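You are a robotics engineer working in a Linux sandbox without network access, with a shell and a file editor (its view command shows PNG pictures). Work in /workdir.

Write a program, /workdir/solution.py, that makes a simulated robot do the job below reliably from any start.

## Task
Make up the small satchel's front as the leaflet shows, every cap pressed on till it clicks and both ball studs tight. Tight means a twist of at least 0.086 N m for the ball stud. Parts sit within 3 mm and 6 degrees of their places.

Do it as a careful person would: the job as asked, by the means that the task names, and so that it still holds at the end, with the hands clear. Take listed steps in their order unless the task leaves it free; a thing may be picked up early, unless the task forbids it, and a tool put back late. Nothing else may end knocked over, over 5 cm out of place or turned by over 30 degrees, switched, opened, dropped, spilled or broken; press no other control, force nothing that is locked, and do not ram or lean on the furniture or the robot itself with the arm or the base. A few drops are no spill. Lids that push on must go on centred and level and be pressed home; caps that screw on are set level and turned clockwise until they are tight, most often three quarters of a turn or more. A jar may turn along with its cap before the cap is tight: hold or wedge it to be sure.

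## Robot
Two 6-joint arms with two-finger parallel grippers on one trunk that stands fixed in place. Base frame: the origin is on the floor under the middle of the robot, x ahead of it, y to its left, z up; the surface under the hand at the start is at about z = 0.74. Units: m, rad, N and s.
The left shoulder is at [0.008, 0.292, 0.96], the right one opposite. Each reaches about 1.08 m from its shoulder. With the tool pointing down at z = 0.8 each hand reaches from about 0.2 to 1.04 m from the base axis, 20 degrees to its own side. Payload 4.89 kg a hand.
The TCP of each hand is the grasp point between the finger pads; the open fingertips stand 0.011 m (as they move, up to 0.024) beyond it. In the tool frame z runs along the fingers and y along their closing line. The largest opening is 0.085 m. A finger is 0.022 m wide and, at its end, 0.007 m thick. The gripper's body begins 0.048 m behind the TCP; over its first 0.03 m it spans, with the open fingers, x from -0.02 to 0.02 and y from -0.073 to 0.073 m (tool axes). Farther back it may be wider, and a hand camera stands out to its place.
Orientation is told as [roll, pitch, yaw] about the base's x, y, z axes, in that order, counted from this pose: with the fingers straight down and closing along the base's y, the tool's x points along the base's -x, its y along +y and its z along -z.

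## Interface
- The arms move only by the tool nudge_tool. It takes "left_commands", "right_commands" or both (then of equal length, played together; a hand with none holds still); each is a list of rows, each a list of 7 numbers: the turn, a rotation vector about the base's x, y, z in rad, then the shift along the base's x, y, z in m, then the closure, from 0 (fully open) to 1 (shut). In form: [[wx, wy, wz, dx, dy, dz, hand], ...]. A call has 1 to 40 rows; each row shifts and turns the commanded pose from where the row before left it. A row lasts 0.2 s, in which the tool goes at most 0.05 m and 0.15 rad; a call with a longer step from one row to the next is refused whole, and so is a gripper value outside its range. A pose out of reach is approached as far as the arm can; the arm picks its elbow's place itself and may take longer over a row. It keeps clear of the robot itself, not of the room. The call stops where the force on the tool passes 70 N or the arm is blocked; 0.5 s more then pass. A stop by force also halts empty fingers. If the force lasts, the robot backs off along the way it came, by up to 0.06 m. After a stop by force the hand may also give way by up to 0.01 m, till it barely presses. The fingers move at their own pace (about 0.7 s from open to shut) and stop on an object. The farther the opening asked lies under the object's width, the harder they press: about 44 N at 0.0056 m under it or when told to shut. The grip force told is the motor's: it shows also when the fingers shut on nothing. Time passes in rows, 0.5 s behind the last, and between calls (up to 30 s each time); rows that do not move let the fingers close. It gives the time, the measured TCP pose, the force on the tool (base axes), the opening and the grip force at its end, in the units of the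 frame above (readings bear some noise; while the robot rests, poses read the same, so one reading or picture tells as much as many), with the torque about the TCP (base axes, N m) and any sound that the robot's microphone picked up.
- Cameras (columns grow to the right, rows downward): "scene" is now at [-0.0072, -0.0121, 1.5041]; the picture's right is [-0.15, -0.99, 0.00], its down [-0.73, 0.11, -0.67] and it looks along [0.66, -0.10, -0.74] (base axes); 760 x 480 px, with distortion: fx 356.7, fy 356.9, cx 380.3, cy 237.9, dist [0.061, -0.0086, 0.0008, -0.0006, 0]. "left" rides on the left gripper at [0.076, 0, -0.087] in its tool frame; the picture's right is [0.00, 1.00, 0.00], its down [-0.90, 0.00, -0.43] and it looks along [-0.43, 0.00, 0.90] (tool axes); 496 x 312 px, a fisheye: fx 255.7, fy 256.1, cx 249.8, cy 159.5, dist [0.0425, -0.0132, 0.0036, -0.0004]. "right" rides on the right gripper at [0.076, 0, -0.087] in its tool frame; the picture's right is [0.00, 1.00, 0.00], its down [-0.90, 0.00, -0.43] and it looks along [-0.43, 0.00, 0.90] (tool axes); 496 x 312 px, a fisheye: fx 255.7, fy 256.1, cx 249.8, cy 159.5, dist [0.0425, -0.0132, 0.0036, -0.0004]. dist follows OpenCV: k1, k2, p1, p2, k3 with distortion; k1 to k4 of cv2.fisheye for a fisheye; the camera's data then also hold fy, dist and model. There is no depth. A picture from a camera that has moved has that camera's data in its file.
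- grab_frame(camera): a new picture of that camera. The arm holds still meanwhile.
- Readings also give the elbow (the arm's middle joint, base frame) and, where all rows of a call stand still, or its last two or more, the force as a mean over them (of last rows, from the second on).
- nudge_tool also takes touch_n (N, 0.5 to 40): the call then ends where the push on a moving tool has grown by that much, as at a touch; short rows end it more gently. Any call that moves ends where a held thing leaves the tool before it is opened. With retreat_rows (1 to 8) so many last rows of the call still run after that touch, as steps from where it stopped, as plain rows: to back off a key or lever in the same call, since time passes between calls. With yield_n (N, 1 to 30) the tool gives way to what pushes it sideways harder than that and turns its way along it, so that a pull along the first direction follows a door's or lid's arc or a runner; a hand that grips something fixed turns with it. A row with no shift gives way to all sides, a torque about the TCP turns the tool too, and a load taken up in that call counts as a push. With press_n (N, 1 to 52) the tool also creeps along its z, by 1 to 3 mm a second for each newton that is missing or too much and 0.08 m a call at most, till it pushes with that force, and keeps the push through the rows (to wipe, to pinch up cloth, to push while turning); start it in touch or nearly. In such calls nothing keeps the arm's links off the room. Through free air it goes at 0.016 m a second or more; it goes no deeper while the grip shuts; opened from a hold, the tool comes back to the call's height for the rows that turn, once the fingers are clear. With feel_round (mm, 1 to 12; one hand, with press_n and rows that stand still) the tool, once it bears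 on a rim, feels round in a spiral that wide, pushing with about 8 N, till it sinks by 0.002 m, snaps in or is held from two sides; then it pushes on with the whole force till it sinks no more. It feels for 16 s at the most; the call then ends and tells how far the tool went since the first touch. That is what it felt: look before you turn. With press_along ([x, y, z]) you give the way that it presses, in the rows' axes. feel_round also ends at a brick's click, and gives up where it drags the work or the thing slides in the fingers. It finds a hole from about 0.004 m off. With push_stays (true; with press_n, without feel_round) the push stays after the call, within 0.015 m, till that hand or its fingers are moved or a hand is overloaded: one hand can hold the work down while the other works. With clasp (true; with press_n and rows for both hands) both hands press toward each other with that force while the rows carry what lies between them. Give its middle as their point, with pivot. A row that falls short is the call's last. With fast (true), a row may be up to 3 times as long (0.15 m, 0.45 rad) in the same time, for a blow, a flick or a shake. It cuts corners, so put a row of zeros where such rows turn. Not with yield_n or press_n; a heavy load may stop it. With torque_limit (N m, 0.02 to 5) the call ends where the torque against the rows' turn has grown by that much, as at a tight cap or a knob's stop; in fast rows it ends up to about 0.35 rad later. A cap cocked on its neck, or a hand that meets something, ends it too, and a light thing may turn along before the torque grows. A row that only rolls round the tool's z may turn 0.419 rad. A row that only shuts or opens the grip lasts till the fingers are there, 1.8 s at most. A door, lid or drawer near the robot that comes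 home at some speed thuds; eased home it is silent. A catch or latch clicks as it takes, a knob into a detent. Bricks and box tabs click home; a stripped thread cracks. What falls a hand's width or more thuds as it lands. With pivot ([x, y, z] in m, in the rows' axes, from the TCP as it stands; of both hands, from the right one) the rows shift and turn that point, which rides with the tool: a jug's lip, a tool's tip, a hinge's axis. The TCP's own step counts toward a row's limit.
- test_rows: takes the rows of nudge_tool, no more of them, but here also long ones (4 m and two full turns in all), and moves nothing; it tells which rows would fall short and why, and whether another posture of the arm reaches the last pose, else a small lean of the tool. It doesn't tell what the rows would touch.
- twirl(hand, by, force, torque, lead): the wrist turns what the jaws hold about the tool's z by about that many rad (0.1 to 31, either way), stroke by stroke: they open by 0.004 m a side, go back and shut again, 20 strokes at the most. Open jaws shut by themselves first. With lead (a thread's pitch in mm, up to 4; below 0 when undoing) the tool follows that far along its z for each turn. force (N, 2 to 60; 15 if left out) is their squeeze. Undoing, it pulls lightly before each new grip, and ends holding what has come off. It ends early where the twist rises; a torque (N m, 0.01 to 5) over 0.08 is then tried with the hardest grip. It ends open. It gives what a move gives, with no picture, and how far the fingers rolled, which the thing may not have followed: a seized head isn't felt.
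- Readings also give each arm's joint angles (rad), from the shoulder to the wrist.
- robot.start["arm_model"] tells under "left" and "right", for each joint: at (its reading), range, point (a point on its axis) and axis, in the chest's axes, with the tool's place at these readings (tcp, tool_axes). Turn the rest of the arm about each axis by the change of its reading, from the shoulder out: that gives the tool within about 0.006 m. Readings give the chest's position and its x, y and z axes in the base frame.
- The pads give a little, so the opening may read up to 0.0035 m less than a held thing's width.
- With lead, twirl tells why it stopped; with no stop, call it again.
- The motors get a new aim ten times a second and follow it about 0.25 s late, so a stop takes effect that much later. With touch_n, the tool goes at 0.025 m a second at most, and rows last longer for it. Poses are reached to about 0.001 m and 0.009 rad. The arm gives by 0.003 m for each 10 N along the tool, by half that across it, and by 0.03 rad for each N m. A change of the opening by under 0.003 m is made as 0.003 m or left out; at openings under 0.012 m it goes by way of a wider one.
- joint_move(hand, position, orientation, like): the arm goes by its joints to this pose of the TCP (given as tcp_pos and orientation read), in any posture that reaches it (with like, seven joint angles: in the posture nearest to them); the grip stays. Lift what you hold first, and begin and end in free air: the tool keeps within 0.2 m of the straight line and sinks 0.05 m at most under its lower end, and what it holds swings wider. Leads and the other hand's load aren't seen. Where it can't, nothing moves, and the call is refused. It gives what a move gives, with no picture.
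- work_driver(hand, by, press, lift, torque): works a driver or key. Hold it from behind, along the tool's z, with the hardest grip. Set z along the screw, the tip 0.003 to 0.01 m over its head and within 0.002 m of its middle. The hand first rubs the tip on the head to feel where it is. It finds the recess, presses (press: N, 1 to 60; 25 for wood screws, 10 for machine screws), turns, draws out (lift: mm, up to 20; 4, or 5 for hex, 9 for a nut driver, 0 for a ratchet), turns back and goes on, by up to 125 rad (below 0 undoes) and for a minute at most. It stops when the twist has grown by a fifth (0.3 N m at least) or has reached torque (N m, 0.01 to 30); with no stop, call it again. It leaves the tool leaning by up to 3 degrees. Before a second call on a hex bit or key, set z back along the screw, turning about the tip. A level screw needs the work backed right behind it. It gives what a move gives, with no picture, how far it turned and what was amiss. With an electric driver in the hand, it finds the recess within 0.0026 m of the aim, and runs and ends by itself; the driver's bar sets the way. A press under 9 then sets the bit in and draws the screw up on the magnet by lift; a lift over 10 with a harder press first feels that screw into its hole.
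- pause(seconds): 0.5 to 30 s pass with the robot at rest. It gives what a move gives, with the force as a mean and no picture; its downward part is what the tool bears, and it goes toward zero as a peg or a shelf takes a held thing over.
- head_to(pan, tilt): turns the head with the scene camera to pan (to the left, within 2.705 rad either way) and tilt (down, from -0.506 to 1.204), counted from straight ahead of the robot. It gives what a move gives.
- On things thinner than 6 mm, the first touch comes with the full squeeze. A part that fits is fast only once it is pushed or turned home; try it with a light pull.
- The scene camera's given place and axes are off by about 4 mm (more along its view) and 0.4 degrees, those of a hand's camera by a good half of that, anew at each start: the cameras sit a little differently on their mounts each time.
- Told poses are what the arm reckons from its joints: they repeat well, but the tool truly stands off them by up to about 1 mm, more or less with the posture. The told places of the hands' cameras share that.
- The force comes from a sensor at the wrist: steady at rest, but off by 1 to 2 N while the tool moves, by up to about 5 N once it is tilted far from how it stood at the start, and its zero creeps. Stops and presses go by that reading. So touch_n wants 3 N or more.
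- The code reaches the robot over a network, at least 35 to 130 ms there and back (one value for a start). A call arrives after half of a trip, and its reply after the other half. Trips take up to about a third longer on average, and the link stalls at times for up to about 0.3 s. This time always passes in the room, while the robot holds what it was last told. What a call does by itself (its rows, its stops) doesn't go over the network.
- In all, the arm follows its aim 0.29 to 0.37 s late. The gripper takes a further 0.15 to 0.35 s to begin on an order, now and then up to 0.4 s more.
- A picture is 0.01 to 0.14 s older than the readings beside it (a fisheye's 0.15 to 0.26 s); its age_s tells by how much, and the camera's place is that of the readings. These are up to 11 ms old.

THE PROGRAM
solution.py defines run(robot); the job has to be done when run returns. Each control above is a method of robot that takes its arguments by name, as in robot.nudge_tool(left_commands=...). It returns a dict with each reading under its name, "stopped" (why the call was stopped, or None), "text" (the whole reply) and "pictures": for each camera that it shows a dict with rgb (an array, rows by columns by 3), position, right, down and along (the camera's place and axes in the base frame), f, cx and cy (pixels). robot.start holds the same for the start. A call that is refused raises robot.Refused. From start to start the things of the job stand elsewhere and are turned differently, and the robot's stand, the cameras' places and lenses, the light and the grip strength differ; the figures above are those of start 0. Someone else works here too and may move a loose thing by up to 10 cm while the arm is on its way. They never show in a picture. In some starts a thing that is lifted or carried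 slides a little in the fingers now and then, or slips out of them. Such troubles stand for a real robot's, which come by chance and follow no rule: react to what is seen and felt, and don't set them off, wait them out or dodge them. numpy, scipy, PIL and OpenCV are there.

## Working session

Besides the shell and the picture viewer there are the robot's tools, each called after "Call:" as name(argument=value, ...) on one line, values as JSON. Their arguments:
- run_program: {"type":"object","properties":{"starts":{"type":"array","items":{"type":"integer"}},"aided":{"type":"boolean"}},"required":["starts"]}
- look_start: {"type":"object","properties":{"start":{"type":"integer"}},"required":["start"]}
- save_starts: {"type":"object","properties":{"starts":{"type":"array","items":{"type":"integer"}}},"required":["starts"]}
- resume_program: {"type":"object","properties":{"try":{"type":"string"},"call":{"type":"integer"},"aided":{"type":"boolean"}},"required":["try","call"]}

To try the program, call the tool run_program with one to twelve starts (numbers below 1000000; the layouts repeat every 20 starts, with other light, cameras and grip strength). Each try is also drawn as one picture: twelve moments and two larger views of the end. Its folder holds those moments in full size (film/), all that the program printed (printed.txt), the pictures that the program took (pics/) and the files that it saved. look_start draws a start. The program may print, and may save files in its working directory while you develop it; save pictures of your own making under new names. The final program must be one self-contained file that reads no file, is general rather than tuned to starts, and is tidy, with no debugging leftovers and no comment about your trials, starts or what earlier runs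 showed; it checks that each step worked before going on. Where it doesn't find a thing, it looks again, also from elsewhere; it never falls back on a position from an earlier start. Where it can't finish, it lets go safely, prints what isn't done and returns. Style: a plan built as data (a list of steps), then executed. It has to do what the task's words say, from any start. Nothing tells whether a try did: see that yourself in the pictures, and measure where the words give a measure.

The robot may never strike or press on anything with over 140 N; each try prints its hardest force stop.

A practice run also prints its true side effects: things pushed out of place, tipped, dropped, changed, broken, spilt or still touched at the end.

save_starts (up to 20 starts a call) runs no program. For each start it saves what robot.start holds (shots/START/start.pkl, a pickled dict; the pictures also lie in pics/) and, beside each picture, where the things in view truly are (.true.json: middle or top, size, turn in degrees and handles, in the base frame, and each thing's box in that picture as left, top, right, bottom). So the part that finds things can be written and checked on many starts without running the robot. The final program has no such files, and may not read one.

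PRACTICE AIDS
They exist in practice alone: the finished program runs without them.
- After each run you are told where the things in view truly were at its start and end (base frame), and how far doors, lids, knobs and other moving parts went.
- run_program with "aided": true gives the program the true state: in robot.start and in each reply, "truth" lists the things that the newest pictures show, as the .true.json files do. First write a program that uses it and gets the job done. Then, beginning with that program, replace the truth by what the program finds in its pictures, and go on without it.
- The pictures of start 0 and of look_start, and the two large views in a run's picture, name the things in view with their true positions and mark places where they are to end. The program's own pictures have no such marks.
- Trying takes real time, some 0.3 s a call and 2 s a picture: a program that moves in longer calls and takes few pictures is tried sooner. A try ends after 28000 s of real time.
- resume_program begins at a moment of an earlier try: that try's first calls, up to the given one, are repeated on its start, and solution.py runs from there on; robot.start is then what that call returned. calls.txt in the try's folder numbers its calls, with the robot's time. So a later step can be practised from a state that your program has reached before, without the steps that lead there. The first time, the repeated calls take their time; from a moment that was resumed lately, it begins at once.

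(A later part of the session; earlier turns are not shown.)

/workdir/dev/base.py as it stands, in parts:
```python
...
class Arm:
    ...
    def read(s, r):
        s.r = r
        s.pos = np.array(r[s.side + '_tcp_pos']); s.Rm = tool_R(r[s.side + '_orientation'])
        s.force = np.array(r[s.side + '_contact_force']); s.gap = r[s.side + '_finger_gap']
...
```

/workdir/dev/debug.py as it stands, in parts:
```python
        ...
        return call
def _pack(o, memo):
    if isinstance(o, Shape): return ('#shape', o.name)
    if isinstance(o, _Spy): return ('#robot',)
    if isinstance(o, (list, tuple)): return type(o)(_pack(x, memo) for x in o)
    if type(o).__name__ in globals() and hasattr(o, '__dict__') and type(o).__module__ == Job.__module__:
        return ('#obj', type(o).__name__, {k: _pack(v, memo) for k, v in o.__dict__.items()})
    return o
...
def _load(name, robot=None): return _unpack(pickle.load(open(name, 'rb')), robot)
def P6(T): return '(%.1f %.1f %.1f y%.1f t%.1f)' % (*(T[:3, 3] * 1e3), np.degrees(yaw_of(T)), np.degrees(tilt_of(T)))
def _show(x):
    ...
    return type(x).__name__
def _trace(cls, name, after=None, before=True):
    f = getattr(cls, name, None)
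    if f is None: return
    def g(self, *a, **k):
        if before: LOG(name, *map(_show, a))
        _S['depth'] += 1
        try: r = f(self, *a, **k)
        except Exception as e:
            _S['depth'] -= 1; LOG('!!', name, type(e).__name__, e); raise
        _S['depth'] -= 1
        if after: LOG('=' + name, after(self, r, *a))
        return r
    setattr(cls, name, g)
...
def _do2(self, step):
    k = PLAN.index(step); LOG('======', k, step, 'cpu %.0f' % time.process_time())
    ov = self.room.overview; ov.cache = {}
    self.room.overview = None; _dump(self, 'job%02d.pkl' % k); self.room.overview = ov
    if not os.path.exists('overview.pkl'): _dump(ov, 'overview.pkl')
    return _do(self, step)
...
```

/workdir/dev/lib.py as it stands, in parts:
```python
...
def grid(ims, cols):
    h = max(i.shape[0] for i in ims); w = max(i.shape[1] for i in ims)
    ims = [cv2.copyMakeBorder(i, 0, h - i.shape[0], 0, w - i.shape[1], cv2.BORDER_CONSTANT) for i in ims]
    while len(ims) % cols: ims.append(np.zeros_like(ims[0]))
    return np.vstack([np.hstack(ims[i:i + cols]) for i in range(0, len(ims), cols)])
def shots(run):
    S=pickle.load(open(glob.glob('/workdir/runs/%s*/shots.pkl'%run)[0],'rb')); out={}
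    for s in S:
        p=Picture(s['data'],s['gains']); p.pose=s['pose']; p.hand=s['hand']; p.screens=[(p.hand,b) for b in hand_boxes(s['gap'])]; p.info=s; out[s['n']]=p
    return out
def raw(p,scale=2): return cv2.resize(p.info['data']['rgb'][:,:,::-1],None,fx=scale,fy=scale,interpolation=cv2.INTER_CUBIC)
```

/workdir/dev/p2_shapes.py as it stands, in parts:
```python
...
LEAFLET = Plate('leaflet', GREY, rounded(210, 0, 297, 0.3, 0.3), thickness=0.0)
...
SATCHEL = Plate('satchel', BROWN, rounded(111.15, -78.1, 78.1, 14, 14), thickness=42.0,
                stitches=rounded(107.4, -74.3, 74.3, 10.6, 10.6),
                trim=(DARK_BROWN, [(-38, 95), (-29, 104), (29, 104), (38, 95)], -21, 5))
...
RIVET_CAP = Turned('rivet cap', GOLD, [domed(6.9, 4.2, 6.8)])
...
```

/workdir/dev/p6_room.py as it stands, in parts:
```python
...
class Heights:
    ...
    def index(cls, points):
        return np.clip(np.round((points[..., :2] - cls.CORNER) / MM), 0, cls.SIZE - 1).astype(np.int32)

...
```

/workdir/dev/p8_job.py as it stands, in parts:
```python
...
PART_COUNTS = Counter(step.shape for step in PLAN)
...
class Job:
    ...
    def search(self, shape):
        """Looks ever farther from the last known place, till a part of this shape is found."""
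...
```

Call:
run_program(starts=[40,41,42,43,44,45])

```text
start 40: the program ran to its end; ended at 1234 s after 675 calls; force stops 0; side effects: none; picture: runs/019_start40/film.png
truly, at the start (base frame, m): small satchel middle [0.715, -0.137, 0.77], turned -87.0 degrees; pocket panel middle [0.569, 0.182, 0.759], turned -104.0 degrees; flap panel middle [0.656, 0.16, 0.759], turned -104.0 degrees; cat badge middle [0.756, 0.134, 0.759], turned -104.0 degrees; closing strap middle [0.632, -0.363, 0.759], turned -73.0 degrees; ring tab middle [0.777, 0.209, 0.759], turned -104.0 degrees; silver concho middle [0.703, -0.443, 0.757], turned -73.0 degrees; closing strap middle [0.647, -0.41, 0.759], turned -73.0 degrees; ring tab middle [0.739, 0.058, 0.759], turned -104.0 degrees; silver concho middle [0.716, -0.486, 0.757], turned -73.0 degrees; ball stud middle [0.73, -0.428, 0.756], turned -52.0 degrees; ball stud middle [0.759, -0.472, 0.768], turned -73.0 degrees; rivet cap middle [0.574, -0.483, 0.758], turned -73.0 degrees; rivet cap middle [0.587, -0.526, 0.758], turned -73.0 degrees; rivet cap middle [0.601, -0.569, 0.758], turned -73.0 degrees; rivet cap middle [0.617, -0.47, 0.758], turned -73.0 degrees
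truly, at the end (base frame, m): small satchel middle [0.713, -0.137, 0.77], turned -87.0 degrees; pocket panel middle [0.657, -0.141, 0.784], turned -88.0 degrees; flap panel middle [0.737, -0.136, 0.784], turned -88.0 degrees; cat badge middle [0.74, -0.137, 0.788], turned -88.0 degrees; closing strap middle [0.692, -0.084, 0.788], turned -88.0 degrees; ring tab middle [0.76, -0.224, 0.788], turned -88.0 degrees; silver concho middle [0.655, -0.194, 0.792], turned -85.0 degrees; closing strap middle [0.697, -0.193, 0.788], turned -88.0 degrees; ring tab middle [0.751, -0.047, 0.788], turned -88.0 degrees; silver concho middle [0.65, -0.086, 0.792], turned -40.0 degrees; ball stud middle [0.731, -0.422, 0.756], turned -51.0 degrees; ball stud middle [0.65, -0.086, 0.807], turned -91.0 degrees; duster middle [0.536, 0.417, 0.761], its own corners [[0.488, 0.513, 0.741], [0.52, 0.413, 0.741], [0.653, 0.357, 0.758], [0.473, 0.426, 0.741]], 22% lying open; horsehair brush middle [0.373, 0.658, 0.757], turned -95.0 degrees; rivet board middle [0.664, -0.445, 0.749], turned -71.0 degrees; panel rest middle [0.671, 0.156, 0.748], turned -104.0 degrees
the ring tab is not where it was; looking again
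something is in the way beside the ball stud; looking again
something is in the way beside the ball stud; looking again
something is in the way beside the ball stud; looking again
something is in the way beside the ball stud; looking again
something is in the way beside the ball stud; looking again
something is in the way beside the ball stud; looking again
something is in the way beside the ball stud; looking again
something is in the way beside the ball stud; looking again
something is in the way beside the ball stud; looking again
something is in the way beside the ball stud; looking again
Stopped: could not screw the ball stud at (54.1, -44.1) mm. Not done: screw the ball stud at (54.1, -44.1) mm

start 41: the program ran to its end; ended at 635 s after 344 calls; force stops 0; side effects: none; picture: runs/019_start41/film.png
truly, at the start (base frame, m): small satchel middle [0.658, -0.05, 0.77], turned 168.0 degrees; pocket panel middle [0.575, 0.201, 0.759], turned -81.0 degrees; flap panel middle [0.664, 0.215, 0.759], turned -81.0 degrees; cat badge middle [0.765, 0.231, 0.759], turned -81.0 degrees; closing strap middle [0.683, -0.261, 0.759], turned -70.0 degrees; ring tab middle [0.756, 0.308, 0.759], turned -81.0 degrees; silver concho middle [0.757, -0.337, 0.757], turned -70.0 degrees; closing strap middle [0.7, -0.307, 0.759], turned -70.0 degrees; ring tab middle [0.78, 0.154, 0.759], turned -81.0 degrees; silver concho middle [0.772, -0.379, 0.757], turned -70.0 degrees; ball stud middle [0.809, -0.303, 0.756], turned -3.0 degrees; ball stud middle [0.826, -0.379, 0.756], turned -4.0 degrees; rivet cap middle [0.63, -0.384, 0.758], turned -70.0 degrees; rivet cap middle [0.646, -0.426, 0.758], turned -70.0 degrees; rivet cap middle [0.661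, -0.468, 0.758], turned -70.0 degrees; rivet cap middle [0.672, -0.368, 0.758], turned -70.0 degrees
truly, at the end (base frame, m): small satchel middle [0.659, -0.049, 0.77], turned 168.0 degrees; pocket panel middle [0.671, 0.006, 0.784], turned 168.0 degrees; flap panel middle [0.655, -0.073, 0.784], turned 168.0 degrees; cat badge middle [0.654, -0.077, 0.788], turned 168.0 degrees; closing strap middle [0.715, -0.042, 0.788], turned 169.0 degrees; ring tab middle [0.563, -0.074, 0.788], turned 168.0 degrees; silver concho middle [0.757, -0.337, 0.757], turned -70.0 degrees; closing strap middle [0.61, -0.02, 0.788], turned 169.0 degrees; ring tab middle [0.738, -0.109, 0.788], turned 168.0 degrees; silver concho middle [0.772, -0.379, 0.757], turned -70.0 degrees; ball stud middle [0.809, -0.303, 0.756], turned -3.0 degrees; ball stud middle [0.826, -0.379, 0.756], turned -4.0 degrees; rivet cap middle [0.758, -0.007, 0.79], turned 24.0 degrees; rivet cap middle [0.706, -0.09, 0.794], turned -156.0 degrees; rivet cap middle [0.584, 0.028, 0.79], turned -65.0 degrees; rivet cap middle [0.74, -0.097, 0.794], turned -156.0 degrees
the right arm was stopped in row 9 (right hand): the held thing left the tool; the commanded pose is now the measured one; looking again
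Stopped: no rivet cap lies where a hand can take it. Not done: press the rivet cap at (89.2, 48.1) mm; lay the silver concho at (-54.1, -44.1) mm; lay the silver concho at (54.1, -44.1) mm; screw the ball stud at (-54.1, -44.1) mm; screw the ball stud at (54.1, -44.1) mm

start 42: the program ran to its end; ended at 949 s after 440 calls; force stops 0; side effects: none; picture: runs/019_start42/film.png
truly, at the start (base frame, m): small satchel middle [0.667, -0.069, 0.77], turned 0.0 degrees; pocket panel middle [0.577, 0.181, 0.759], turned -79.0 degrees; flap panel middle [0.666, 0.198, 0.759], turned -79.0 degrees; cat badge middle [0.766, 0.219, 0.759], turned -79.0 degrees; closing strap middle [0.63, -0.241, 0.759], turned -89.0 degrees; ring tab middle [0.753, 0.296, 0.759], turned -79.0 degrees; silver concho middle [0.674, -0.337, 0.757], turned -89.0 degrees; closing strap middle [0.63, -0.29, 0.759], turned -89.0 degrees; ring tab middle [0.784, 0.143, 0.759], turned -79.0 degrees; silver concho middle [0.675, -0.382, 0.757], turned -89.0 degrees; ball stud middle [0.719, -0.337, 0.768], turned -89.0 degrees; ball stud middle [0.781, -0.397, 0.748], turned -16.0 degrees; rivet cap middle [0.539, -0.339, 0.758], turned -89.0 degrees; rivet cap middle [0.54, -0.384, 0.758], turned -89.0 degrees; rivet cap middle [0.54, -0.429, 0.758], turned -89.0 degrees; rivet cap middle [0.584, -0.338, 0.758], turned -89.0 degrees
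truly, at the end (base frame, m): small satchel middle [0.667, -0.069, 0.77], turned 0.0 degrees; pocket panel middle [0.667, -0.126, 0.784], turned 0.0 degrees; flap panel middle [0.668, -0.045, 0.784], turned -1.0 degrees; cat badge middle [0.668, -0.042, 0.788], turned -1.0 degrees; closing strap middle [0.613, -0.088, 0.788], turned 0.0 degrees; ring tab middle [0.755, -0.027, 0.788], turned 0.0 degrees; silver concho middle [0.612, -0.13, 0.792], turned -135.0 degrees; closing strap middle [0.721, -0.087, 0.788], turned -1.0 degrees; ring tab middle [0.578, -0.027, 0.788], turned -1.0 degrees; silver concho middle [0.721, -0.13, 0.792], turned -90.0 degrees; ball stud middle [0.612, -0.13, 0.807], turned -109.0 degrees; ball stud middle [0.781, -0.397, 0.748], turned -16.0 degrees; rivet cap middle [0.578, -0.038, 0.794], turned -179.0 degrees; rivet cap middle [0.613, -0.038, 0.794], turned -90.0 degrees; rivet cap middle [0.577, -0.13, 0.79], turned -89.0 degrees; rivet cap middle [0.755, -0.131, 0.79], turned 0.0 degrees
the right arm was stopped in row 10 (right hand): the held thing left the tool; the commanded pose is now the measured one; looking again
Stopped: no ball stud lies where a hand can take it. Not done: screw the ball stud at (54.1, -44.1) mm

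start 43: the program ran to its end; ended at 644 s after 335 calls; force stops 0; side effects: none; picture: runs/019_start43/film.png
truly, at the start (base frame, m): small satchel middle [0.681, -0.038, 0.77], turned -88.0 degrees; pocket panel middle [0.528, 0.26, 0.759], turned -102.0 degrees; flap panel middle [0.616, 0.241, 0.759], turned -102.0 degrees; cat badge middle [0.716, 0.22, 0.759], turned -102.0 degrees; closing strap middle [0.62, -0.253, 0.759], turned -115.0 degrees; ring tab middle [0.734, 0.296, 0.759], turned -102.0 degrees; silver concho middle [0.619, -0.359, 0.757], turned -115.0 degrees; closing strap middle [0.599, -0.297, 0.759], turned -115.0 degrees; ring tab middle [0.702, 0.143, 0.759], turned -102.0 degrees; silver concho middle [0.6, -0.4, 0.757], turned -115.0 degrees; ball stud middle [0.659, -0.378, 0.768], turned -115.0 degrees; ball stud middle [0.641, -0.419, 0.768], turned -115.0 degrees; rivet cap middle [0.496, -0.303, 0.758], turned -115.0 degrees; rivet cap middle [0.477, -0.343, 0.758], turned -115.0 degrees; rivet cap middle [0.458, -0.384, 0.758], turned -115.0 degrees; rivet cap middle [0.537, -0.321, 0.758], turned -115.0 degrees
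truly, at the end (base frame, m): small satchel middle [0.68, -0.037, 0.77], turned -87.0 degrees; pocket panel middle [0.623, -0.039, 0.784], turned -87.0 degrees; flap panel middle [0.704, -0.036, 0.784], turned -87.0 degrees; cat badge middle [0.708, -0.036, 0.788], turned -87.0 degrees; closing strap middle [0.631, -0.175, 0.742], turned 83.0 degrees; ring tab middle [0.734, 0.296, 0.759], turned -102.0 degrees; silver concho middle [0.619, -0.359, 0.757], turned -115.0 degrees; closing strap middle [0.659, 0.016, 0.788], turned -88.0 degrees; ring tab middle [0.702, 0.143, 0.759], turned -102.0 degrees; silver concho middle [0.6, -0.4, 0.757], turned -115.0 degrees; ball stud middle [0.659, -0.378, 0.768], turned -115.0 degrees; ball stud middle [0.641, -0.419, 0.768], turned -115.0 degrees; rivet cap middle [0.615, 0.049, 0.79], turned -111.0 degrees; rivet cap middle [0.458, -0.384, 0.758], turned -115.0 degrees; rivet cap middle [0.537, -0.321, 0.758], turned -115.0 degrees; rivet cap middle [0.518, -0.362, 0.758], turned -115.0 degrees
the right arm was stopped in row 5 (right hand): the held thing left the tool; the commanded pose is now the measured one; looking again
Stopped: no closing strap is to be found. Not done: lay the closing strap at (54.1, -2) mm; lay the ring tab at (-89.2, 48.1) mm; lay the ring tab at (89.2, 48.1) mm; press the rivet cap at (-89.2, 48.1) mm; press the rivet cap at (-54.1, 48.1) mm; press the rivet cap at (54.1, 48.1) mm; press the rivet cap at (89.2, 48.1) mm; lay the silver concho at (-54.1, -44.1) mm; lay the silver concho at (54.1, -44.1) mm; screw the ball stud at (-54.1, -44.1) mm; screw the ball stud at (54.1, -44.1) mm

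start 44: the program ran to its end; ended at 1742 s after 756 calls; force stops 0; side effects: none; picture: runs/019_start44/film.png
truly, at the start (base frame, m): small satchel middle [0.633, -0.148, 0.77], turned -95.0 degrees; pocket panel middle [0.618, 0.133, 0.759], turned -95.0 degrees; flap panel middle [0.708, 0.125, 0.759], turned -95.0 degrees; cat badge middle [0.81, 0.116, 0.759], turned -95.0 degrees; closing strap middle [0.672, -0.337, 0.759], turned -104.0 degrees; ring tab middle [0.819, 0.194, 0.759], turned -95.0 degrees; silver concho middle [0.69, -0.442, 0.757], turned -104.0 degrees; closing strap middle [0.66, -0.385, 0.759], turned -104.0 degrees; ring tab middle [0.805, 0.038, 0.759], turned -95.0 degrees; silver concho middle [0.68, -0.486, 0.757], turned -104.0 degrees; ball stud middle [0.734, -0.453, 0.768], turned -104.0 degrees; ball stud middle [0.723, -0.496, 0.768], turned -104.0 degrees; rivet cap middle [0.559, -0.409, 0.758], turned -104.0 degrees; rivet cap middle [0.549, -0.453, 0.758], turned -104.0 degrees; rivet cap middle [0.538, -0.497, 0.758], turned -104.0 degrees; rivet cap middle [0.603, -0.42, 0.758], turned -104.0 degrees
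truly, at the end (base frame, m): small satchel middle [0.394, -0.379, 0.77], turned -15.0 degrees; pocket panel middle [0.38, -0.433, 0.784], turned -15.0 degrees; flap panel middle [0.4, -0.355, 0.784], turned -15.0 degrees; cat badge middle [0.401, -0.353, 0.788], turned -14.0 degrees; closing strap middle [0.337, -0.383, 0.788], turned -15.0 degrees; ring tab middle [0.497, -0.365, 0.788], turned -61.0 degrees; silver concho middle [0.326, -0.424, 0.792], turned 1.0 degrees; closing strap middle [0.44, -0.41, 0.788], turned -15.0 degrees; ring tab middle [0.325, -0.319, 0.788], turned -50.0 degrees; silver concho middle [0.43, -0.451, 0.792], turned -48.0 degrees; ball stud middle [0.326, -0.424, 0.807], turned -53.0 degrees; ball stud middle [0.419, -0.051, 0.753], turned -103.0 degrees; rivet cap middle [0.349, -0.335, 0.794], turned 54.0 degrees; rivet cap middle [0.487, -0.372, 0.794], turned 53.0 degrees; rivet cap middle [0.454, -0.363, 0.794], turned -127.0 degrees; rivet cap middle [0.316, -0.326, 0.794], turned -127.0 degrees
the ball stud does not get tight; looking again
the right arm was stopped in row 12 (right hand): the held thing left the tool; the commanded pose is now the measured one; looking again
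the satchel is not to be seen; looking again
the satchel is not to be seen; looking again
the satchel is not to be seen; looking again
the satchel is not to be seen; looking again
the satchel is not to be seen; looking again
the satchel is not to be seen; looking again
the satchel is not to be seen; looking again
the satchel is not to be seen; looking again
Stopped: could not screw the ball stud at (-54.1, -44.1) mm. Not done: screw the ball stud at (-54.1, -44.1) mm; screw the ball stud at (54.1, -44.1) mm

start 45: the program ran to its end; ended at 1315 s after 541 calls; force stops 0; side effects: none; picture: runs/019_start45/film.png
truly, at the start (base frame, m): small satchel middle [0.638, -0.036, 0.77], turned -92.0 degrees; pocket panel middle [0.593, 0.237, 0.759], turned -84.0 degrees; flap panel middle [0.682, 0.247, 0.759], turned -84.0 degrees; cat badge middle [0.784, 0.258, 0.759], turned -84.0 degrees; closing strap middle [0.691, -0.261, 0.759], turned -79.0 degrees; ring tab middle [0.778, 0.336, 0.759], turned -84.0 degrees; silver concho middle [0.752, -0.347, 0.757], turned -79.0 degrees; closing strap middle [0.7, -0.309, 0.759], turned -79.0 degrees; ring tab middle [0.795, 0.18, 0.759], turned -84.0 degrees; silver concho middle [0.761, -0.392, 0.757], turned -79.0 degrees; ball stud middle [0.795, -0.354, 0.756], turned -69.0 degrees; ball stud middle [0.805, -0.383, 0.768], turned -79.0 degrees; rivet cap middle [0.62, -0.374, 0.758], turned -79.0 degrees; rivet cap middle [0.629, -0.418, 0.758], turned -79.0 degrees; rivet cap middle [0.638, -0.462, 0.758], turned -79.0 degrees; rivet cap middle [0.664, -0.365, 0.758], turned -79.0 degrees
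truly, at the end (base frame, m): small satchel middle [0.639, -0.035, 0.77], turned -92.0 degrees; pocket panel middle [0.583, -0.033, 0.784], turned -93.0 degrees; flap panel middle [0.663, -0.036, 0.784], turned -93.0 degrees; cat badge middle [0.665, -0.036, 0.788], turned -93.0 degrees; closing strap middle [0.622, 0.02, 0.788], turned -93.0 degrees; ring tab middle [0.677, -0.125, 0.788], turned -93.0 degrees; silver concho middle [0.581, 0.022, 0.792], turned -51.0 degrees; closing strap middle [0.618, -0.088, 0.788], turned -93.0 degrees; ring tab middle [0.685, 0.053, 0.788], turned -93.0 degrees; silver concho middle [0.575, -0.085, 0.792], turned -96.0 degrees; ball stud middle [0.575, -0.086, 0.807], turned 5.0 degrees; ball stud middle [0.58, 0.022, 0.807], turned -23.0 degrees; rivet cap middle [0.574, -0.121, 0.79], turned -78.0 degrees; rivet cap middle [0.666, -0.125, 0.794], turned -79.0 degrees; rivet cap middle [0.672, 0.018, 0.795], turned -36.0 degrees; rivet cap middle [0.582, 0.057, 0.79], turned -170.0 degrees
```

```bash
cd /workdir; tail -qn1 runs/019*/log.txt; grep -n -B14 -A12 'held thing left' runs/019_start41/log.txt | cut -c1-200 | head -70
```

```text
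[ 675 1234.0 p182]  END cpu 180 real 2881
[ 344  634.8 p80]  END cpu 100 real 1623
[ 440  948.7 p97]  END cpu 118 real 2516
[ 335  643.9 p100]  END cpu 187 real 1515
[ 756 1741.6 p183]  END cpu 141 real 4069
[ 541 1315.2 p111]  END cpu 112 real 3258
268-[ 302  557.6 p70]   =feel 1.6 xy [ 0.62 -0.15] F[-0.7 -0.4  3.5] ()
269-[ 303  560.6 p70]       > nudge_tool ['heard: snap'] stopped in row 12 (right hand): the force on the tool changed by as much as was asked; the commanded pose now lies on the row's line, as far al
270-[ 303  560.6 p70]   =feel 12.7 xy [0.1 0.1] F[-1.8 -0.6  3.7] (22, 0.0012)
271-[ 304  562.1 p70]  confirm press the rivet cap at (-54.1, 48.1) mm
272-[ 305  562.1 p71]   =check_satchel True (664.1 -31.5 782.0 y168.5 t0.0)
273-[ 305  562.1 p71]   judged in confirm rivet cap(708.2 -89.7 790.3 y168.5 t0.0) s0.62 col 1.00 d [ 0.65 -0.21  0.34  0.    0.   -0.  ]
274-[ 305  562.1 p71]  ====== 14 press the rivet cap at (54.1, 48.1) mm cpu 86
275-[ 305  562.1 p71]  =choose Move right rivet cap(647.9 -426.0 755.0 y0.0 t0.0) s0.73 c2.9 hand(648.3 -426.4 780.9 y-45.0 t12.0) -> (601.9 -67.9 815.9 y3.5 t12.0) final
276-[ 305  562.1 p71]  pick Move right rivet cap(647.9 -426.0 755.0 y0.0 t0.0) s0.73 c2.9 hand(648.3 -426.4 780.9 y-45.0 t12.0) -> (601.9 -67.9 815.9 y3.5 t12.0) final
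277-[ 309  567.8 p73]   judged in pick rivet cap(648.1 -425.4 755.0 y0.0 t0.0) s0.72 col 0.97 d [ 0.2   0.68 -0.01  0.    0.   -0.  ]
278-[ 309  567.8 p73]   judged in pick rivet cap(648.1 -425.4 755.0 y0.0 t0.0) s0.71 col 0.95 d [ 0. -0.  0.  0.  0.  0.]
279-[ 311  571.5 p73]   =feel 0.1 xy [ 0.15 -0.09] F[ 0.  -0.7  0.6] ()
280-[ 312  573.1 p73]   =set_gap asked 7.8 gap 13.7 grip 30 F[-0.2 -0.5  0.6]
281-[ 313  574.8 p73]  put_on press the rivet cap at (54.1, 48.1) mm (54.1 48.1 8.0 y-120.0 t0.0)
282:[ 315  579.1 p73]      > nudge_tool [] stopped in row 9 (right hand): the held thing left the tool; the commanded pose is now the measured one {}
283:[ 315  579.1 p73]  !! put_on Trouble the right arm was stopped in row 9 (right hand): the held thing left the tool; the commanded pose is now the measured one
284-[ 315  579.1 p73]  recover
285-[ 322  588.5 p76]   =note_parts 
286-
287-[ 322  588.5 p76]  =choose Move right rivet cap(706.1 -452.6 755.0 y-0.0 t0.0) s0.66 c3.7 hand(707.4 -450.4 780.7 y60.0 t20.0) -> (604.1 -67.8 815.7 y3.5 t20.0) final
288-[ 322  588.5 p76]  pick Move right rivet cap(706.1 -452.6 755.0 y-0.0 t0.0) s0.66 c3.7 hand(707.4 -450.4 780.7 y60.0 t20.0) -> (604.1 -67.8 815.7 y3.5 t20.0) final
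289-[ 326  603.2 p78]   judged in pick rivet cap(706.2 -452.0 754.8 y0.0 t0.0) s0.74 col 1.00 d [ 0.15  0.63 -0.17  0.    0.    0.  ]
290-[ 326  603.2 p78]   judged in pick rivet cap(706.2 -452.0 754.8 y0.0 t0.0) s0.73 col 1.00 d [ 0. -0. -0.  0.  0.  0.]
291-[ 328  606.9 p78]   =feel 0.4 xy [0.36 0.19] F[-0.8 -1.   0.7] ()
292-[ 329  608.7 p78]   =set_gap asked 7.8 gap 13.9 grip 35 F[-1.  -0.8  0.8]
293-[ 330  610.3 p78]  put_on press the rivet cap at (54.1, 48.1) mm (54.1 48.1 8.0 y135.0 t0.0)
294-[ 334  616.4 p79]    judged in check_load rivet cap(601.0 -68.2 800.7 y-56.5 t0.1) s0.61 col 1.00 d [ 0.27 -0.38  0.02 -0.    0.    0.  ]
295-[ 334  616.4 p79]   =check_load gap 13.9 grip 35 load (6.3 -0.0 -25.5 y-58.8 t19.8)
```

```bash
cd /workdir; grep -h 'judged in check_load' runs/019*/log.txt | sed 's/.*check_load //' | python3 -c "
import sys,re
import numpy as np
from collections import defaultdict
D=defaultdict(list)
for l in sys.stdin:
    n=l.split('(')[0]; s=float(re.search(r' s([\d.]+)',l)[1]); c=float(re.search(r'col ([\d.]+)',l)[1]); d=[float(x) for x in l.split('[')[1].split(']')[0].split()]
    D[n].append([s,c]+d)
    if np.hypot(d[0],d[1])>1.5 or abs(d[5])>15 or s<0.4: print(l.strip())
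for n,v in D.items(): v=np.array(v); print(n,len(v),'min s %.2f col %.2f'%(v[:,0].min(),v[:,1].min()),'rms',np.round(np.sqrt((v[:,2:]**2).mean(0)),1))
"; echo; grep -h 'judged in confirm' runs/019*/log.txt | sed 's/.*confirm //' | python3 -c "
import sys,re
import numpy as np
from collections import defaultdict
D=defaultdict(list)
for l in sys.stdin:
    n=l.split('(')[0]; s=float(re.search(r' s([\d.]+)',l)[1]); c=float(re.search(r'col ([\d.]+)',l)[1]); d=[float(x) for x in l.split('[')[1].split(']')[0].split()]
    D[n].append([s,c]+d)
    if np.hypot(d[0],d[1])>1.5 or abs(d[5])>30 or s<0.4: print(l.strip())
for n,v in D.items(): v=np.array(v); print(n,len(v),'min s %.2f col %.2f'%(v[:,0].min(),v[:,1].min()),'mean',np.round(v[:,2:].mean(0),1),'sd',np.round(v[:,2:].std(0),1))
"
```

```text
ring tab(667.0 -126.7 809.9 y-91.8 t0.2) s0.36 col 0.77 d [-0.05  0.03  0.07 -1.49 -1.93  5.1 ]
ball stud(575.3 -86.1 806.8 y-1.9 t0.3) s0.61 col 1.00 d [-1.41  0.56  0.03  0.    0.   -0.  ]
flap panel 6 min s 0.69 col 1.00 rms [0.4 0.4 0.3 3.7 2.9 1.7]
pocket panel 6 min s 0.74 col 1.00 rms [0.3 0.5 0.2 2.9 1.6 1.1]
rivet cap 31 min s 0.42 col 1.00 rms [0.5 0.3 0.  0.  0.  0. ]
cat badge 10 min s 0.47 col 0.69 rms [0.1 0.1 0.3 4.7 5.  3.1]
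nose cap 6 min s 0.67 col 0.79 rms [0.1 0.3 0.  0.  0.  0. ]
eye cap 12 min s 0.62 col 0.84 rms [0.4 0.4 0.  0.  0.  0. ]
closing strap 11 min s 0.42 col 0.54 rms [0.2 0.3 0.4 4.1 1.2 3.2]
ring tab 11 min s 0.36 col 0.75 rms [0.2 0.2 0.1 3.7 3.  6.8]
silver concho 8 min s 0.51 col 1.00 rms [0.3 0.3 0.1 0.  0.  0. ]
ball stud 16 min s 0.40 col 0.97 rms [0.4 0.4 0.1 0.  0.  0. ]

ring tab(739.4 -49.1 791.0 y-88.0 t0.4) s0.71 col 0.97 d [ -1.75  -0.89   0.96   0.65  -6.86 -10.06]
rivet cap(670.2 -90.6 790.4 y-91.8 t0.0) s0.55 col 1.00 d [ 2.17 -0.39  0.38 -0.    0.    0.  ]
flap panel 6 min s 0.71 col 0.98 mean [-0.2 -0.2  0.7 -1.1 -2.  -0.9] sd [0.4 0.4 0.1 2.  2.9 3.2]
pocket panel 6 min s 0.73 col 0.99 mean [ 0.   0.   0.6 -0.5 -3.6  1.5] sd [0.4 0.4 0.2 3.1 2.9 1.4]
rivet cap 31 min s 0.53 col 1.00 mean [ 0.3 -0.1  0.4  0.   0.   0. ] sd [0.5 0.2 0.2 0.  0.  0. ]
cat badge 6 min s 0.53 col 0.70 mean [-0.1  0.3  1.  -0.3 -4.8 -2.9] sd [0.6 0.4 0.3 4.1 5.  3.1]
nose cap 6 min s 0.66 col 1.00 mean [ 0.5 -0.   0.6  0.   0.   0. ] sd [0.4 0.1 0.2 0.  0.  0. ]
eye cap 12 min s 0.82 col 1.00 mean [ 0.3 -0.2  0.1  0.   0.   0. ] sd [0.2 0.3 0.2 0.  0.  0. ]
closing strap 11 min s 0.48 col 0.62 mean [ 0.1  0.1  0.1 -0.7 -0.9 -0.1] sd [0.4 0.2 0.2 0.8 1.5 3. ]
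ring tab 10 min s 0.50 col 0.87 mean [-0.3  0.   1.2  0.1 -4.4 -5.7] sd [0.6 0.5 0.4 8.3 7.  5.4]
silver concho 8 min s 0.59 col 1.00 mean [-0.   0.1  0.2  0.   0.   0. ] sd [0.4 0.3 0.2 0.  0.  0. ]
ball stud 4 min s 0.55 col 0.92 mean [ 0.  -0.1 -0.1  0.   0.   0. ] sd [0.1 0.1 0.4 0.  0.  0. ]
```

```bash
cd /workdir; f() { cut -c1-170 | grep -v 'd \[ *-\?0\. *-\?0\. *-\?0\. *-\?0\. *-\?0\. *-\?0\.\]' | sed 's/; the commanded.*//'; }; sed -n '/====== 15/,$p' runs/019_start41/log.txt | f | head -40; echo; echo START44; sed -n '/====== 18/,$p' runs/019_start44/log.txt | f | head -60
```

```text
[ 343  629.5 p80]  ====== 15 press the rivet cap at (89.2, 48.1) mm cpu 98
[ 343  629.5 p80]  !! choose GiveUp no rivet cap lies where a hand can take it
[ 344  634.8 p80]  END cpu 100 real 1623

START44
[ 394  694.5 p85]  ====== 18 screw the ball stud at (-54.1, -44.1) mm cpu 86
[ 394  694.5 p85]  =choose Move right ball stud(734.9 -452.0 755.0 y-0.0 t0.0) s0.77 c0.0 hand(734.9 -452.0 781.6 y-0.0 t0.0) -> (576.9 -87.1 820.6 y-4.8 t0.0) final
[ 400  703.3 p88]  =note_parts 
          ball stud(733.7 -451.5 755.0 y-0.0 t0.0) s0.72
[ 400  703.3 p88]  =choose Move right ball stud(733.7 -451.5 755.0 y-0.0 t0.0) s0.72 c0.0 hand(733.7 -451.5 781.6 y-0.0 t0.0) -> (576.9 -87.1 820.6 y-4.8 t0.0) final
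[ 400  703.3 p88]  pick Move right ball stud(733.7 -451.5 755.0 y-0.0 t0.0) s0.72 c0.0 hand(733.7 -451.5 781.6 y-0.0 t0.0) -> (576.9 -87.1 820.6 y-4.8 t0.0) final
[ 404  710.1 p90]   judged in pick ball stud(733.8 -451.7 755.2 y-0.0 t0.0) s0.63 col 1.00 d [ 0.02 -0.25  0.16 -0.    0.   -0.  ]
[ 406  713.9 p90]   =feel 0.5 xy [0.08 0.65] F[0.  0.  0.1] ()
[ 407  716.1 p90]   =set_gap asked 10.5 gap 16.3 grip 20 F[ 0.   0.  -0.1]
[ 408  717.8 p90]  put_on screw the ball stud at (-54.1, -44.1) mm (-54.1 -44.1 12.0 y90.0 t0.0)
[ 412  723.8 p91]    judged in check_load ball stud(577.5 -87.0 806.8 y-5.2 t0.3) s0.59 col 1.00 d [ 0.42  0.77 -0.08 -0.   -0.    0.  ]
[ 412  723.8 p91]   =check_load gap 16.3 grip 21 load (0.3 0.1 -27.3 y-0.0 t0.1)
[ 412  723.8 p91]   =check_satchel True (616.5 -144.8 782.0 y-94.7 t0.0)
[ 415  728.9 p91]   =feel 5.2 xy [-0.07  0.03] F[-0.3  0.   0.4] (4,)
[ 415  728.9 p91]  screw_tight screw the ball stud at (-54.1, -44.1) mm
[ 417  732.9 p91]   =set_gap asked 24.5 gap 25.2 grip 0 F[-0.6  0.6  0.1]
[ 424  787.0 p91]      > twirl []  {'fingers rolled': 12.008, 'strokes': 5}
[ 431  841.2 p91]      > twirl []  {'fingers rolled': 12.008, 'strokes': 5}
[ 435  891.0 p91]      > twirl []  {'fingers rolled': 12.008, 'strokes': 5}
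[ 437  964.2 p91]      > twirl []  {'fingers rolled': 10.594, 'strokes': 8}
[ 444 1028.0 p91]      > twirl [] it turns too hard, or the strokes slip, at about 0.13 N m {'fingers rolled': 6.562, 'strokes': 7}
[ 446 1083.5 p91]      > twirl [] it turns too hard, or the strokes slip, at about 0.14 N m {'fingers rolled': 6.562, 'strokes': 7}
[ 448 1131.3 p91]      > twirl [] it turns too hard, or the strokes slip, at about 0.14 N m {'fingers rolled': 7.278, 'strokes': 5}
[ 453 1199.3 p91]      > twirl []  {'fingers rolled': 12.008, 'strokes': 6}
[ 457 1249.7 p91]      > twirl [] it turns too hard, or the strokes slip, at about 0.14 N m {'fingers rolled': 6.929, 'strokes': 5}
[ 458 1250.9 p91]   =set_gap asked 26.5 gap 25.2 grip 0 F[-0.6  0.2  0.3]
[ 459 1252.5 p91]  !! screw_tight Trouble the ball stud does not get tight
[ 459 1252.5 p91]  recover
[ 466 1261.2 p94]   =note_parts 
          ball stud(576.7 -87.3 794.0 y0.0 t0.0) s0.56
[ 466 1261.2 p94]  =choose Move right ball stud(576.7 -87.3 794.0 y0.0 t0.0) s0.56 c0.0 hand(576.7 -87.3 820.6 y0.0 t0.0) -> (577.0 -87.3 820.6 y-4.7 t0.0) final
[ 472 1270.8 p97]  =note_parts 
          ball stud(576.6 -87.2 794.0 y0.0 t0.0) s0.54
[ 472 1270.8 p97]  =choose Move right ball stud(576.6 -87.2 794.0 y0.0 t0.0) s0.54 c0.0 hand(576.6 -87.2 820.6 y0.0 t0.0) -> (577.0 -87.3 820.6 y-4.7 t0.0) final
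[ 472 1270.8 p97]  pick Move right ball stud(576.6 -87.2 794.0 y0.0 t0.0) s0.54 c0.0 hand(576.6 -87.2 820.6 y0.0 t0.0) -> (577.0 -87.3 820.6 y-4.7 t0.0) final
[ 476 1277.2 p99]   judged in pick ball stud(576.5 -87.5 794.0 y0.0 t0.0) s0.64 col 1.00 d [-0.08 -0.27  0.04 -0.    0.   -0.  ]
[ 478 1281.0 p99]   =feel 0.1 xy [-0.03  0.1 ] F[-0.5  0.1  0.4] ()
[ 479 1283.2 p99]   =set_gap asked 10.5 gap 16.3 grip 21 F[-0.3  0.2  0.3]
[ 480 1284.8 p99]  put_on screw the ball stud at (-54.1, -44.1) mm (-54.1 -44.1 12.0 y90.0 t0.0)
[ 482 1286.0 p100]    judged in check_load ball stud(576.9 -86.5 806.6 y-4.7 t0.2) s0.40 col 1.00 d [-0.1   0.03  0.02 -0.    0.   -0.  ]
[ 482 1286.0 p100]   =check_load gap 16.8 grip 21 load (0.0 0.0 -26.7 y-0.1 t0.3)
[ 482 1286.0 p100]   =check_satchel False (616.5 -144.8 782.0 y-94.7 t0.0)
[ 482 1286.0 p100]   refind_satchel
[ 483 1289.5 p100]       > nudge_tool ['heard: thud, thud'] stopped in row 12 (right hand): the held thing left the tool
[ 483 1289.5 p100]   !! refind_satchel Trouble the right arm was stopped in row 12 (right hand): the held thing left the tool
[ 483 1289.5 p100]  !! put_on Trouble the right arm was stopped in row 12 (right hand): the held thing left the tool
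[ 483 1289.5 p100]  recover
[ 490 1299.0 p103]   =note_parts 

[ 490 1299.0 p103]  =choose Move right ball stud(724.1 -496.1 755.0 y0.0 t0.0) s0.72 c0.0 hand(724.1 -496.1 781.6 y0.0 t0.0) -> (577.0 -87.3 820.6 y-4.7 t0.0) final
[ 496 1309.5 p106]  =note_parts 
          ball stud(723.0 -495.3 755.0 y-0.0 t0.0) s0.66
[ 496 1309.5 p106]  =choose Move right ball stud(723.0 -495.3 755.0 y-0.0 t0.0) s0.66 c0.0 hand(723.0 -495.3 781.6 y-0.0 t0.0) -> (577.0 -87.3 820.6 y-4.7 t0.0) final
[ 496 1309.5 p106]  pick Move right ball stud(723.0 -495.3 755.0 y-0.0 t0.0) s0.66 c0.0 hand(723.0 -495.3 781.6 y-0.0 t0.0) -> (577.0 -87.3 820.6 y-4.7 t0.0) final
[ 500 1316.5 p108]   judged in pick ball stud(722.9 -495.3 755.1 y-0.0 t0.0) s0.68 col 1.00 d [-0.11 -0.01  0.12  0.    0.    0.  ]
[ 502 1320.2 p108]   =feel 0.3 xy [-0.18 -0.36] F[-0.6  0.1  0.5] ()
[ 503 1322.4 p108]   =set_gap asked 10.5 gap 16.3 grip 21 F[-0.6  0.   0.4]
[ 504 1324.1 p108]  put_on screw the ball stud at (-54.1, -44.1) mm (-54.1 -44.1 12.0 y90.0 t0.0)
[ 508 1330.2 p109]    judged in check_load ball stud(578.0 -87.3 807.3 y-4.8 t0.3) s0.76 col 1.00 d [ 0.23 -0.3   0.22  0.    0.    0.  ]
[ 508 1330.2 p109]   =check_load gap 16.3 grip 21 load (0.4 -0.0 -26.7 y-0.3 t0.2)
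```

```bash
cd /workdir; f() { cut -c1-170 | grep -v 'd \[ *-\?0\. *-\?0\. *-\?0\. *-\?0\. *-\?0\. *-\?0\.\]' | sed 's/; the commanded.*//'; }; sed -n '/====== 13/,/====== 14/p;/====== 18/,$p' runs/019_start45/log.txt | f | grep -v 'judged in pick\|check_satchel\| pick Move'
```

```text
[ 276  474.7 p65]  ====== 13 press the rivet cap at (-54.1, 48.1) mm cpu 79
[ 276  474.7 p65]  =choose Move right rivet cap(639.2 -461.8 755.0 y0.0 t0.0) s0.48 c2.5 hand(639.2 -459.2 780.7 y-90.0 t20.0) -> (670.3 19.3 815.7 y-46.8 t20.0) final
[ 282  485.2 p67]   =feel 0.6 xy [0.32 0.32] F[0.4 0.  0.3] ()
[ 283  487.4 p67]   =set_gap asked 7.8 gap 13.7 grip 21 F[0.3 0.1 0.5]
[ 284  488.9 p67]  put_on press the rivet cap at (-54.1, 48.1) mm (-54.1 48.1 8.0 y135.0 t0.0)
[ 288  495.2 p68]    judged in check_load rivet cap(672.4 17.2 801.7 y43.6 t0.3) s0.49 col 1.00 d [ 0.59 -0.11 -0.02  0.   -0.    0.  ]
[ 288  495.2 p68]   =check_load gap 13.7 grip 22 load (-5.6 0.0 -25.9 y90.2 t19.6)
[ 292  501.2 p68]   =feel 1.6 xy [ 0.42 -0.3 ] F[ 1.5 -0.7  2.9] (4,)
[ 293  502.7 p68]      > nudge_tool ['heard: snap']  {}
[ 293  502.7 p68]  =set_gap asked 19.8 gap 19.6 grip 0 F[1.  0.4 3.2]
[ 294  504.2 p68]  confirm press the rivet cap at (-54.1, 48.1) mm
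[ 295  504.2 p69]   judged in confirm rivet cap(672.5 16.1 790.7 y-91.8 t0.0) s0.60 col 1.00 d [ 0.44 -0.87  0.69  0.   -0.    0.  ]
[ 295  504.2 p69]  ====== 14 press the rivet cap at (54.1, 48.1) mm cpu 81
[ 379  631.6 p85]  ====== 18 screw the ball stud at (-54.1, -44.1) mm cpu 87
[ 379  631.6 p85]  =choose Move right ball stud(806.9 -381.5 755.0 y-0.0 t0.0) s0.67 c0.3 hand(806.9 -381.5 781.6 y-75.0 t0.0) -> (579.9 21.4 820.6 y-1.9 t0.0) final
[ 385  644.1 p88]  =note_parts 
          ball stud(806.9 -382.5 755.0 y-0.0 t0.0) s0.52
          ball stud(785.1 -358.8 755.9 y26.2 t90.0) s0.48
[ 385  644.1 p88]  =choose Move right ball stud(806.9 -382.5 755.0 y-0.0 t0.0) s0.52 c0.3 hand(806.9 -382.5 781.6 y-75.0 t0.0) -> (579.9 21.4 820.6 y-1.9 t0.0) final
[ 391  656.9 p90]   =feel 0.3 xy [ 0.68 -0.32] F[0.1 0.3 0.7] ()
[ 392  659.2 p90]   =set_gap asked 10.5 gap 16.3 grip 22 F[0.6 0.1 0.6]
[ 393  660.7 p90]  put_on screw the ball stud at (-54.1, -44.1) mm (-54.1 -44.1 12.0 y165.0 t0.0)
[ 397  666.8 p91]    judged in check_load ball stud(580.4 22.0 807.6 y73.0 t0.2) s0.49 col 1.00 d [0.35 0.42 0.03 0.   0.   0.  ]
[ 397  666.8 p91]   =check_load gap 16.3 grip 22 load (-0.2 -0.3 -26.8 y74.7 t0.3)
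[ 403  675.7 p91]   =feel 3.7 xy [ 0.15 -0.4 ] F[-0.2 -0.3  0.7] (4,)
[ 403  675.7 p91]  screw_tight screw the ball stud at (-54.1, -44.1) mm
[ 405  679.9 p91]   =set_gap asked 24.5 gap 24.3 grip 0 F[-0.4  0.6  0.5]
[ 412  732.2 p91]      > twirl []  {'fingers rolled': 12.008, 'strokes': 5}
[ 415  780.2 p91]      > twirl []  {'fingers rolled': 12.008, 'strokes': 5}
[ 421  831.8 p91]      > twirl []  {'fingers rolled': 12.008, 'strokes': 5}
[ 428  873.5 p91]      > twirl [] the twist at the wrist rose to the torque asked for {'fingers rolled': 3.089, 'strokes': 4}
[ 430  904.2 p91]      > twirl [] the twist at the wrist rose to the torque asked for {'fingers rolled': 2.635, 'strokes': 4}
[ 431  905.4 p91]   =set_gap asked 26.5 gap 25.3 grip 0 F[0.2 0.2 0.6]
[ 432  906.9 p91]  confirm screw the ball stud at (-54.1, -44.1) mm
[ 433  906.9 p92]   judged in confirm ball stud(580.9 21.5 793.5 y-92.0 t0.0) s0.60 col 1.00 d [ 0.12 -0.09 -0.53  0.    0.    0.  ]
[ 433  906.9 p92]  ====== 19 screw the ball stud at (54.1, -44.1) mm cpu 97
[ 433  906.9 p92]  =choose Move right ball stud(785.1 -358.8 755.9 y26.2 t90.0) s0.48 c23.3 hand(799.6 -358.4 775.6 y-63.8 t0.0) -> (412.3 -40.3 768.0 y75.0 t0.0) STAGE
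[ 439  918.2 p95]  =note_parts 
          ball stud(785.4 -358.6 755.9 y26.6 t90.0) s0.39
[ 439  918.2 p95]  =choose Move right ball stud(785.4 -358.6 755.9 y26.6 t90.0) s0.39 c23.3 hand(799.8 -358.0 775.6 y-63.4 t0.0) -> (412.3 -40.3 768.0 y75.0 t0.0) STAGE
[ 445  930.5 p97]   =feel 0.2 xy [-0.28  0.62] F[-0.2  0.3  0.6] ()
[ 446  933.0 p97]   =set_gap asked 20.4 gap 26.4 grip 21 F[0.3 0.2 0.4]
[ 447  934.5 p97]  set_down (423.5 -49.5 748.2 y165.0 t90.0) 0.0264
[ 451  942.2 p98]    judged in check_load ball stud(423.1 -48.6 768.5 y165.3 t90.1) s0.60 col 1.00 d [-0.02  0.52 -0.11  0.    0.    0.  ]
[ 451  942.2 p98]   =check_load gap 26.4 grip 21 load (-4.7 -12.9 -20.0 y90.1 t89.7)
[ 452  945.4 p98]   =feel 1.5 xy [-0.54 -0.47] F[0.1 0.  0.5] ()
[ 453  946.9 p98]   =set_gap asked 32.4 gap 32.5 grip 0 F[-0.1  0.   0.1]
[ 454  948.4 p98]  =choose Move right ball stud(423.5 -49.5 748.2 y165.0 t90.0) s0.50 c10.9 hand(399.2 -43.0 767.0 y-15.0 t38.0) -> (442.2 -49.5 765.2 y-0.0 t52.0) STAGE
[ 460  955.9 p101]  =note_parts 
          ball stud(423.3 -50.1 747.9 y165.0 t90.0) s0.47
[ 460  955.9 p101]  =choose Move right ball stud(423.3 -50.1 747.9 y165.0 t90.0) s0.47 c10.9 hand(398.9 -43.5 766.6 y-15.0 t38.0) -> (442.2 -49.5 765.2 y0.0 t52.0) STAGE
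[ 466  964.8 p103]   =feel -0.0 xy [-0.22  0.61] F[ 1.1 -0.7  0.5] ()
[ 467  967.1 p103]   =set_gap asked 10.5 gap 16.7 grip 21 F[ 1.1 -1.1  0.8]
[ 468  968.6 p103]  set_down (423.5 -49.5 740.0 y180.0 t0.0) 0.0165
[ 472  974.2 p104]    judged in check_load ball stud(423.8 -49.3 760.1 y-179.8 t0.2) s0.45 col 0.97 d [-0.05  0.11 -0.02 -0.    0.   -0.  ]
[ 472  974.2 p104]   =check_load gap 16.7 grip 22 load (8.5 -0.8 -30.6 y179.7 t52.0)
[ 473  976.9 p104]   =feel 5.8 xy [-0.04  0.56] F[-3.   1.7 -1. ] ()
[ 474  978.8 p104]   =set_gap asked 22.5 gap 22.4 grip 0 F[-3.4  1.8  1.2]
[ 475  980.3 p104]  =choose Move right ball stud(423.5 -49.5 740.0 y180.0 t0.0) s0.50 c0.0 hand(423.5 -49.5 766.6 y-0.0 t0.0) -> (577.1 -86.6 820.6 y-2.0 t0.0) final
[ 481  988.6 p107]  =note_parts 
          ball stud(424.3 -49.0 740.0 y0.0 t0.0) s0.52
[ 481  988.6 p107]  =choose Move right ball stud(424.3 -49.0 740.0 y0.0 t0.0) s0.52 c0.0 hand(424.3 -49.0 766.6 y0.0 t0.0) -> (577.1 -86.6 820.6 y-2.0 t0.0) final
[ 489  999.1 p109]   =feel 0.6 xy [0.64 0.36] F[-0.3  0.6 -0.1] ()
[ 490 1001.4 p109]   =set_gap asked 10.5 gap 16.3 grip 22 F[ 0.5  0.2 -0.3]
[ 491 1002.9 p109]  put_on screw the ball stud at (54.1, -44.1) mm (54.1 -44.1 12.0 y90.0 t0.0)
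[ 495 1008.0 p110]    judged in check_load ball stud(575.3 -86.1 806.8 y-1.9 t0.3) s0.61 col 1.00 d [-1.41  0.56  0.03  0.    0.   -0.  ]
[ 495 1008.0 p110]   =check_load gap 16.3 grip 22 load (-2.3 0.2 -27.0 y-0.0 t0.6)
[ 501 1016.4 p110]   =feel 6.9 xy [-0.12 -0.31] F[-0.2  0.1  0.1] (4,)
[ 501 1016.4 p110]  screw_tight screw the ball stud at (54.1, -44.1) mm
[ 503 1020.7 p110]   =set_gap asked 24.5 gap 25.3 grip 0 F[-0.4  0.  -0.2]
[ 510 1073.4 p110]      > twirl []  {'fingers rolled': 12.008, 'strokes': 5}
[ 517 1126.3 p110]      > twirl []  {'fingers rolled': 12.008, 'strokes': 5}
[ 519 1173.1 p110]      > twirl []  {'fingers rolled': 12.008, 'strokes': 5}
[ 526 1212.6 p110]      > twirl [] it turns too hard, or the strokes slip, at about 0.14 N m {'fingers rolled': 2.81, 'strokes': 4}
[ 530 1244.6 p110]      > twirl [] it turns too hard, or the strokes slip, at about 0.14 N m {'fingers rolled': 2.81, 'strokes': 4}
[ 534 1278.1 p110]      > twirl [] the twist at the wrist rose to the torque asked for {'fingers rolled': 3.264, 'strokes': 4}
[ 537 1309.4 p110]      > twirl [] the twist at the wrist rose to the torque asked for {'fingers rolled': 2.81, 'strokes': 4}
[ 538 1310.5 p110]   =set_gap asked 26.5 gap 25.3 grip 0 F[ 0.1 -0.1  0.6]
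[ 539 1312.0 p110]  confirm screw the ball stud at (54.1, -44.1) mm
[ 540 1312.0 p111]   judged in confirm ball stud(577.0 -85.4 793.8 y-92.2 t0.0) s0.65 col 1.00 d [ 0.06 -0.16 -0.19 -0.   -0.   -0.  ]
[ 541 1315.2 p111]  END cpu 112 real 3258
```

```bash
cd /workdir; cat >> dev/lib.py <<'EOF'
_d=open('/workdir/dev/debug.py').read()
class _Spy: pass
_SHAPES = {s.name: s for s in (*PART_COUNTS, SATCHEL, LEAFLET)}
exec(_d[_d.index('def _pack'):_d.index('def _trace')])
def job_at(run,k):
    f=glob.glob('/workdir/runs/%s*/'%run)[0]; j=_load(f+'job%02d.pkl'%k); j.room.overview=_load(f+'overview.pkl'); return j
EOF
python3 - <<'EOF'
exec(open('/workdir/dev/lib.py').read())
for k in (2,14,15):
  j=job_at('019_start41',k); print(k,j.room.wall,[_show(t) for t in j.room.loose if t.shape is RIVET_CAP])
P=shots('019_start41'); print(P6(P[75].hand))
cv2.imwrite('pics/a.png',grid([raw(P[n],1.5) for n in (74,75,76,12)],2))
EOF
grep -n 'note_parts' -A16 runs/019_start41/log.txt | grep rivet | head -8
```

```text
2 -0.5659999999999997 ['rivet cap(647.9 -426.0 755.0 y0.0 t0.0) s0.73', 'rivet cap(663.3 -467.6 755.0 y-0.0 t0.0) s0.71', 'rivet cap(706.1 -452.6 755.0 y-0.0 t0.0) s0.66', 'rivet cap(674.8 -367.7 755.0 y0.0 t0.0) s0.65', 'rivet cap(690.6 -410.4 755.0 y-0.0 t0.0) s0.64', 'rivet cap(632.2 -383.2 755.0 y0.0 t0.0) s0.57']
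14 -0.5659999999999997 ['rivet cap(647.9 -426.0 755.0 y0.0 t0.0) s0.73', 'rivet cap(706.1 -452.6 755.0 y-0.0 t0.0) s0.66']
15 -0.5659999999999997 ['rivet cap(600.3 63.3 740.0 y0.0 t0.0) s0.25']
(599.7 -119.1 918.6 y0.3 t0.1)
12-          rivet cap(647.9 -426.0 755.0 y0.0 t0.0) s0.73
13-          rivet cap(663.3 -467.6 755.0 y-0.0 t0.0) s0.71
15-          rivet cap(706.1 -452.6 755.0 y-0.0 t0.0) s0.66
16-          rivet cap(674.8 -367.7 755.0 y0.0 t0.0) s0.65
18-          rivet cap(690.6 -410.4 755.0 y-0.0 t0.0) s0.64
22-          rivet cap(632.2 -383.2 755.0 y0.0 t0.0) s0.57
287-[ 322  588.5 p76]  =choose Move right rivet cap(706.1 -452.6 755.0 y-0.0 t0.0) s0.66 c3.7 hand(707.4 -450.4 780.7 y60.0 t20.0) -> (604.1 -67.8 815.7 y3.5 t20.0) final
288-[ 322  588.5 p76]  pick Move right rivet cap(706.1 -452.6 755.0 y-0.0 t0.0) s0.66 c3.7 hand(707.4 -450.4 780.7 y60.0 t20.0) -> (604.1 -67.8 815.7 y3.5 t20.0) final
```

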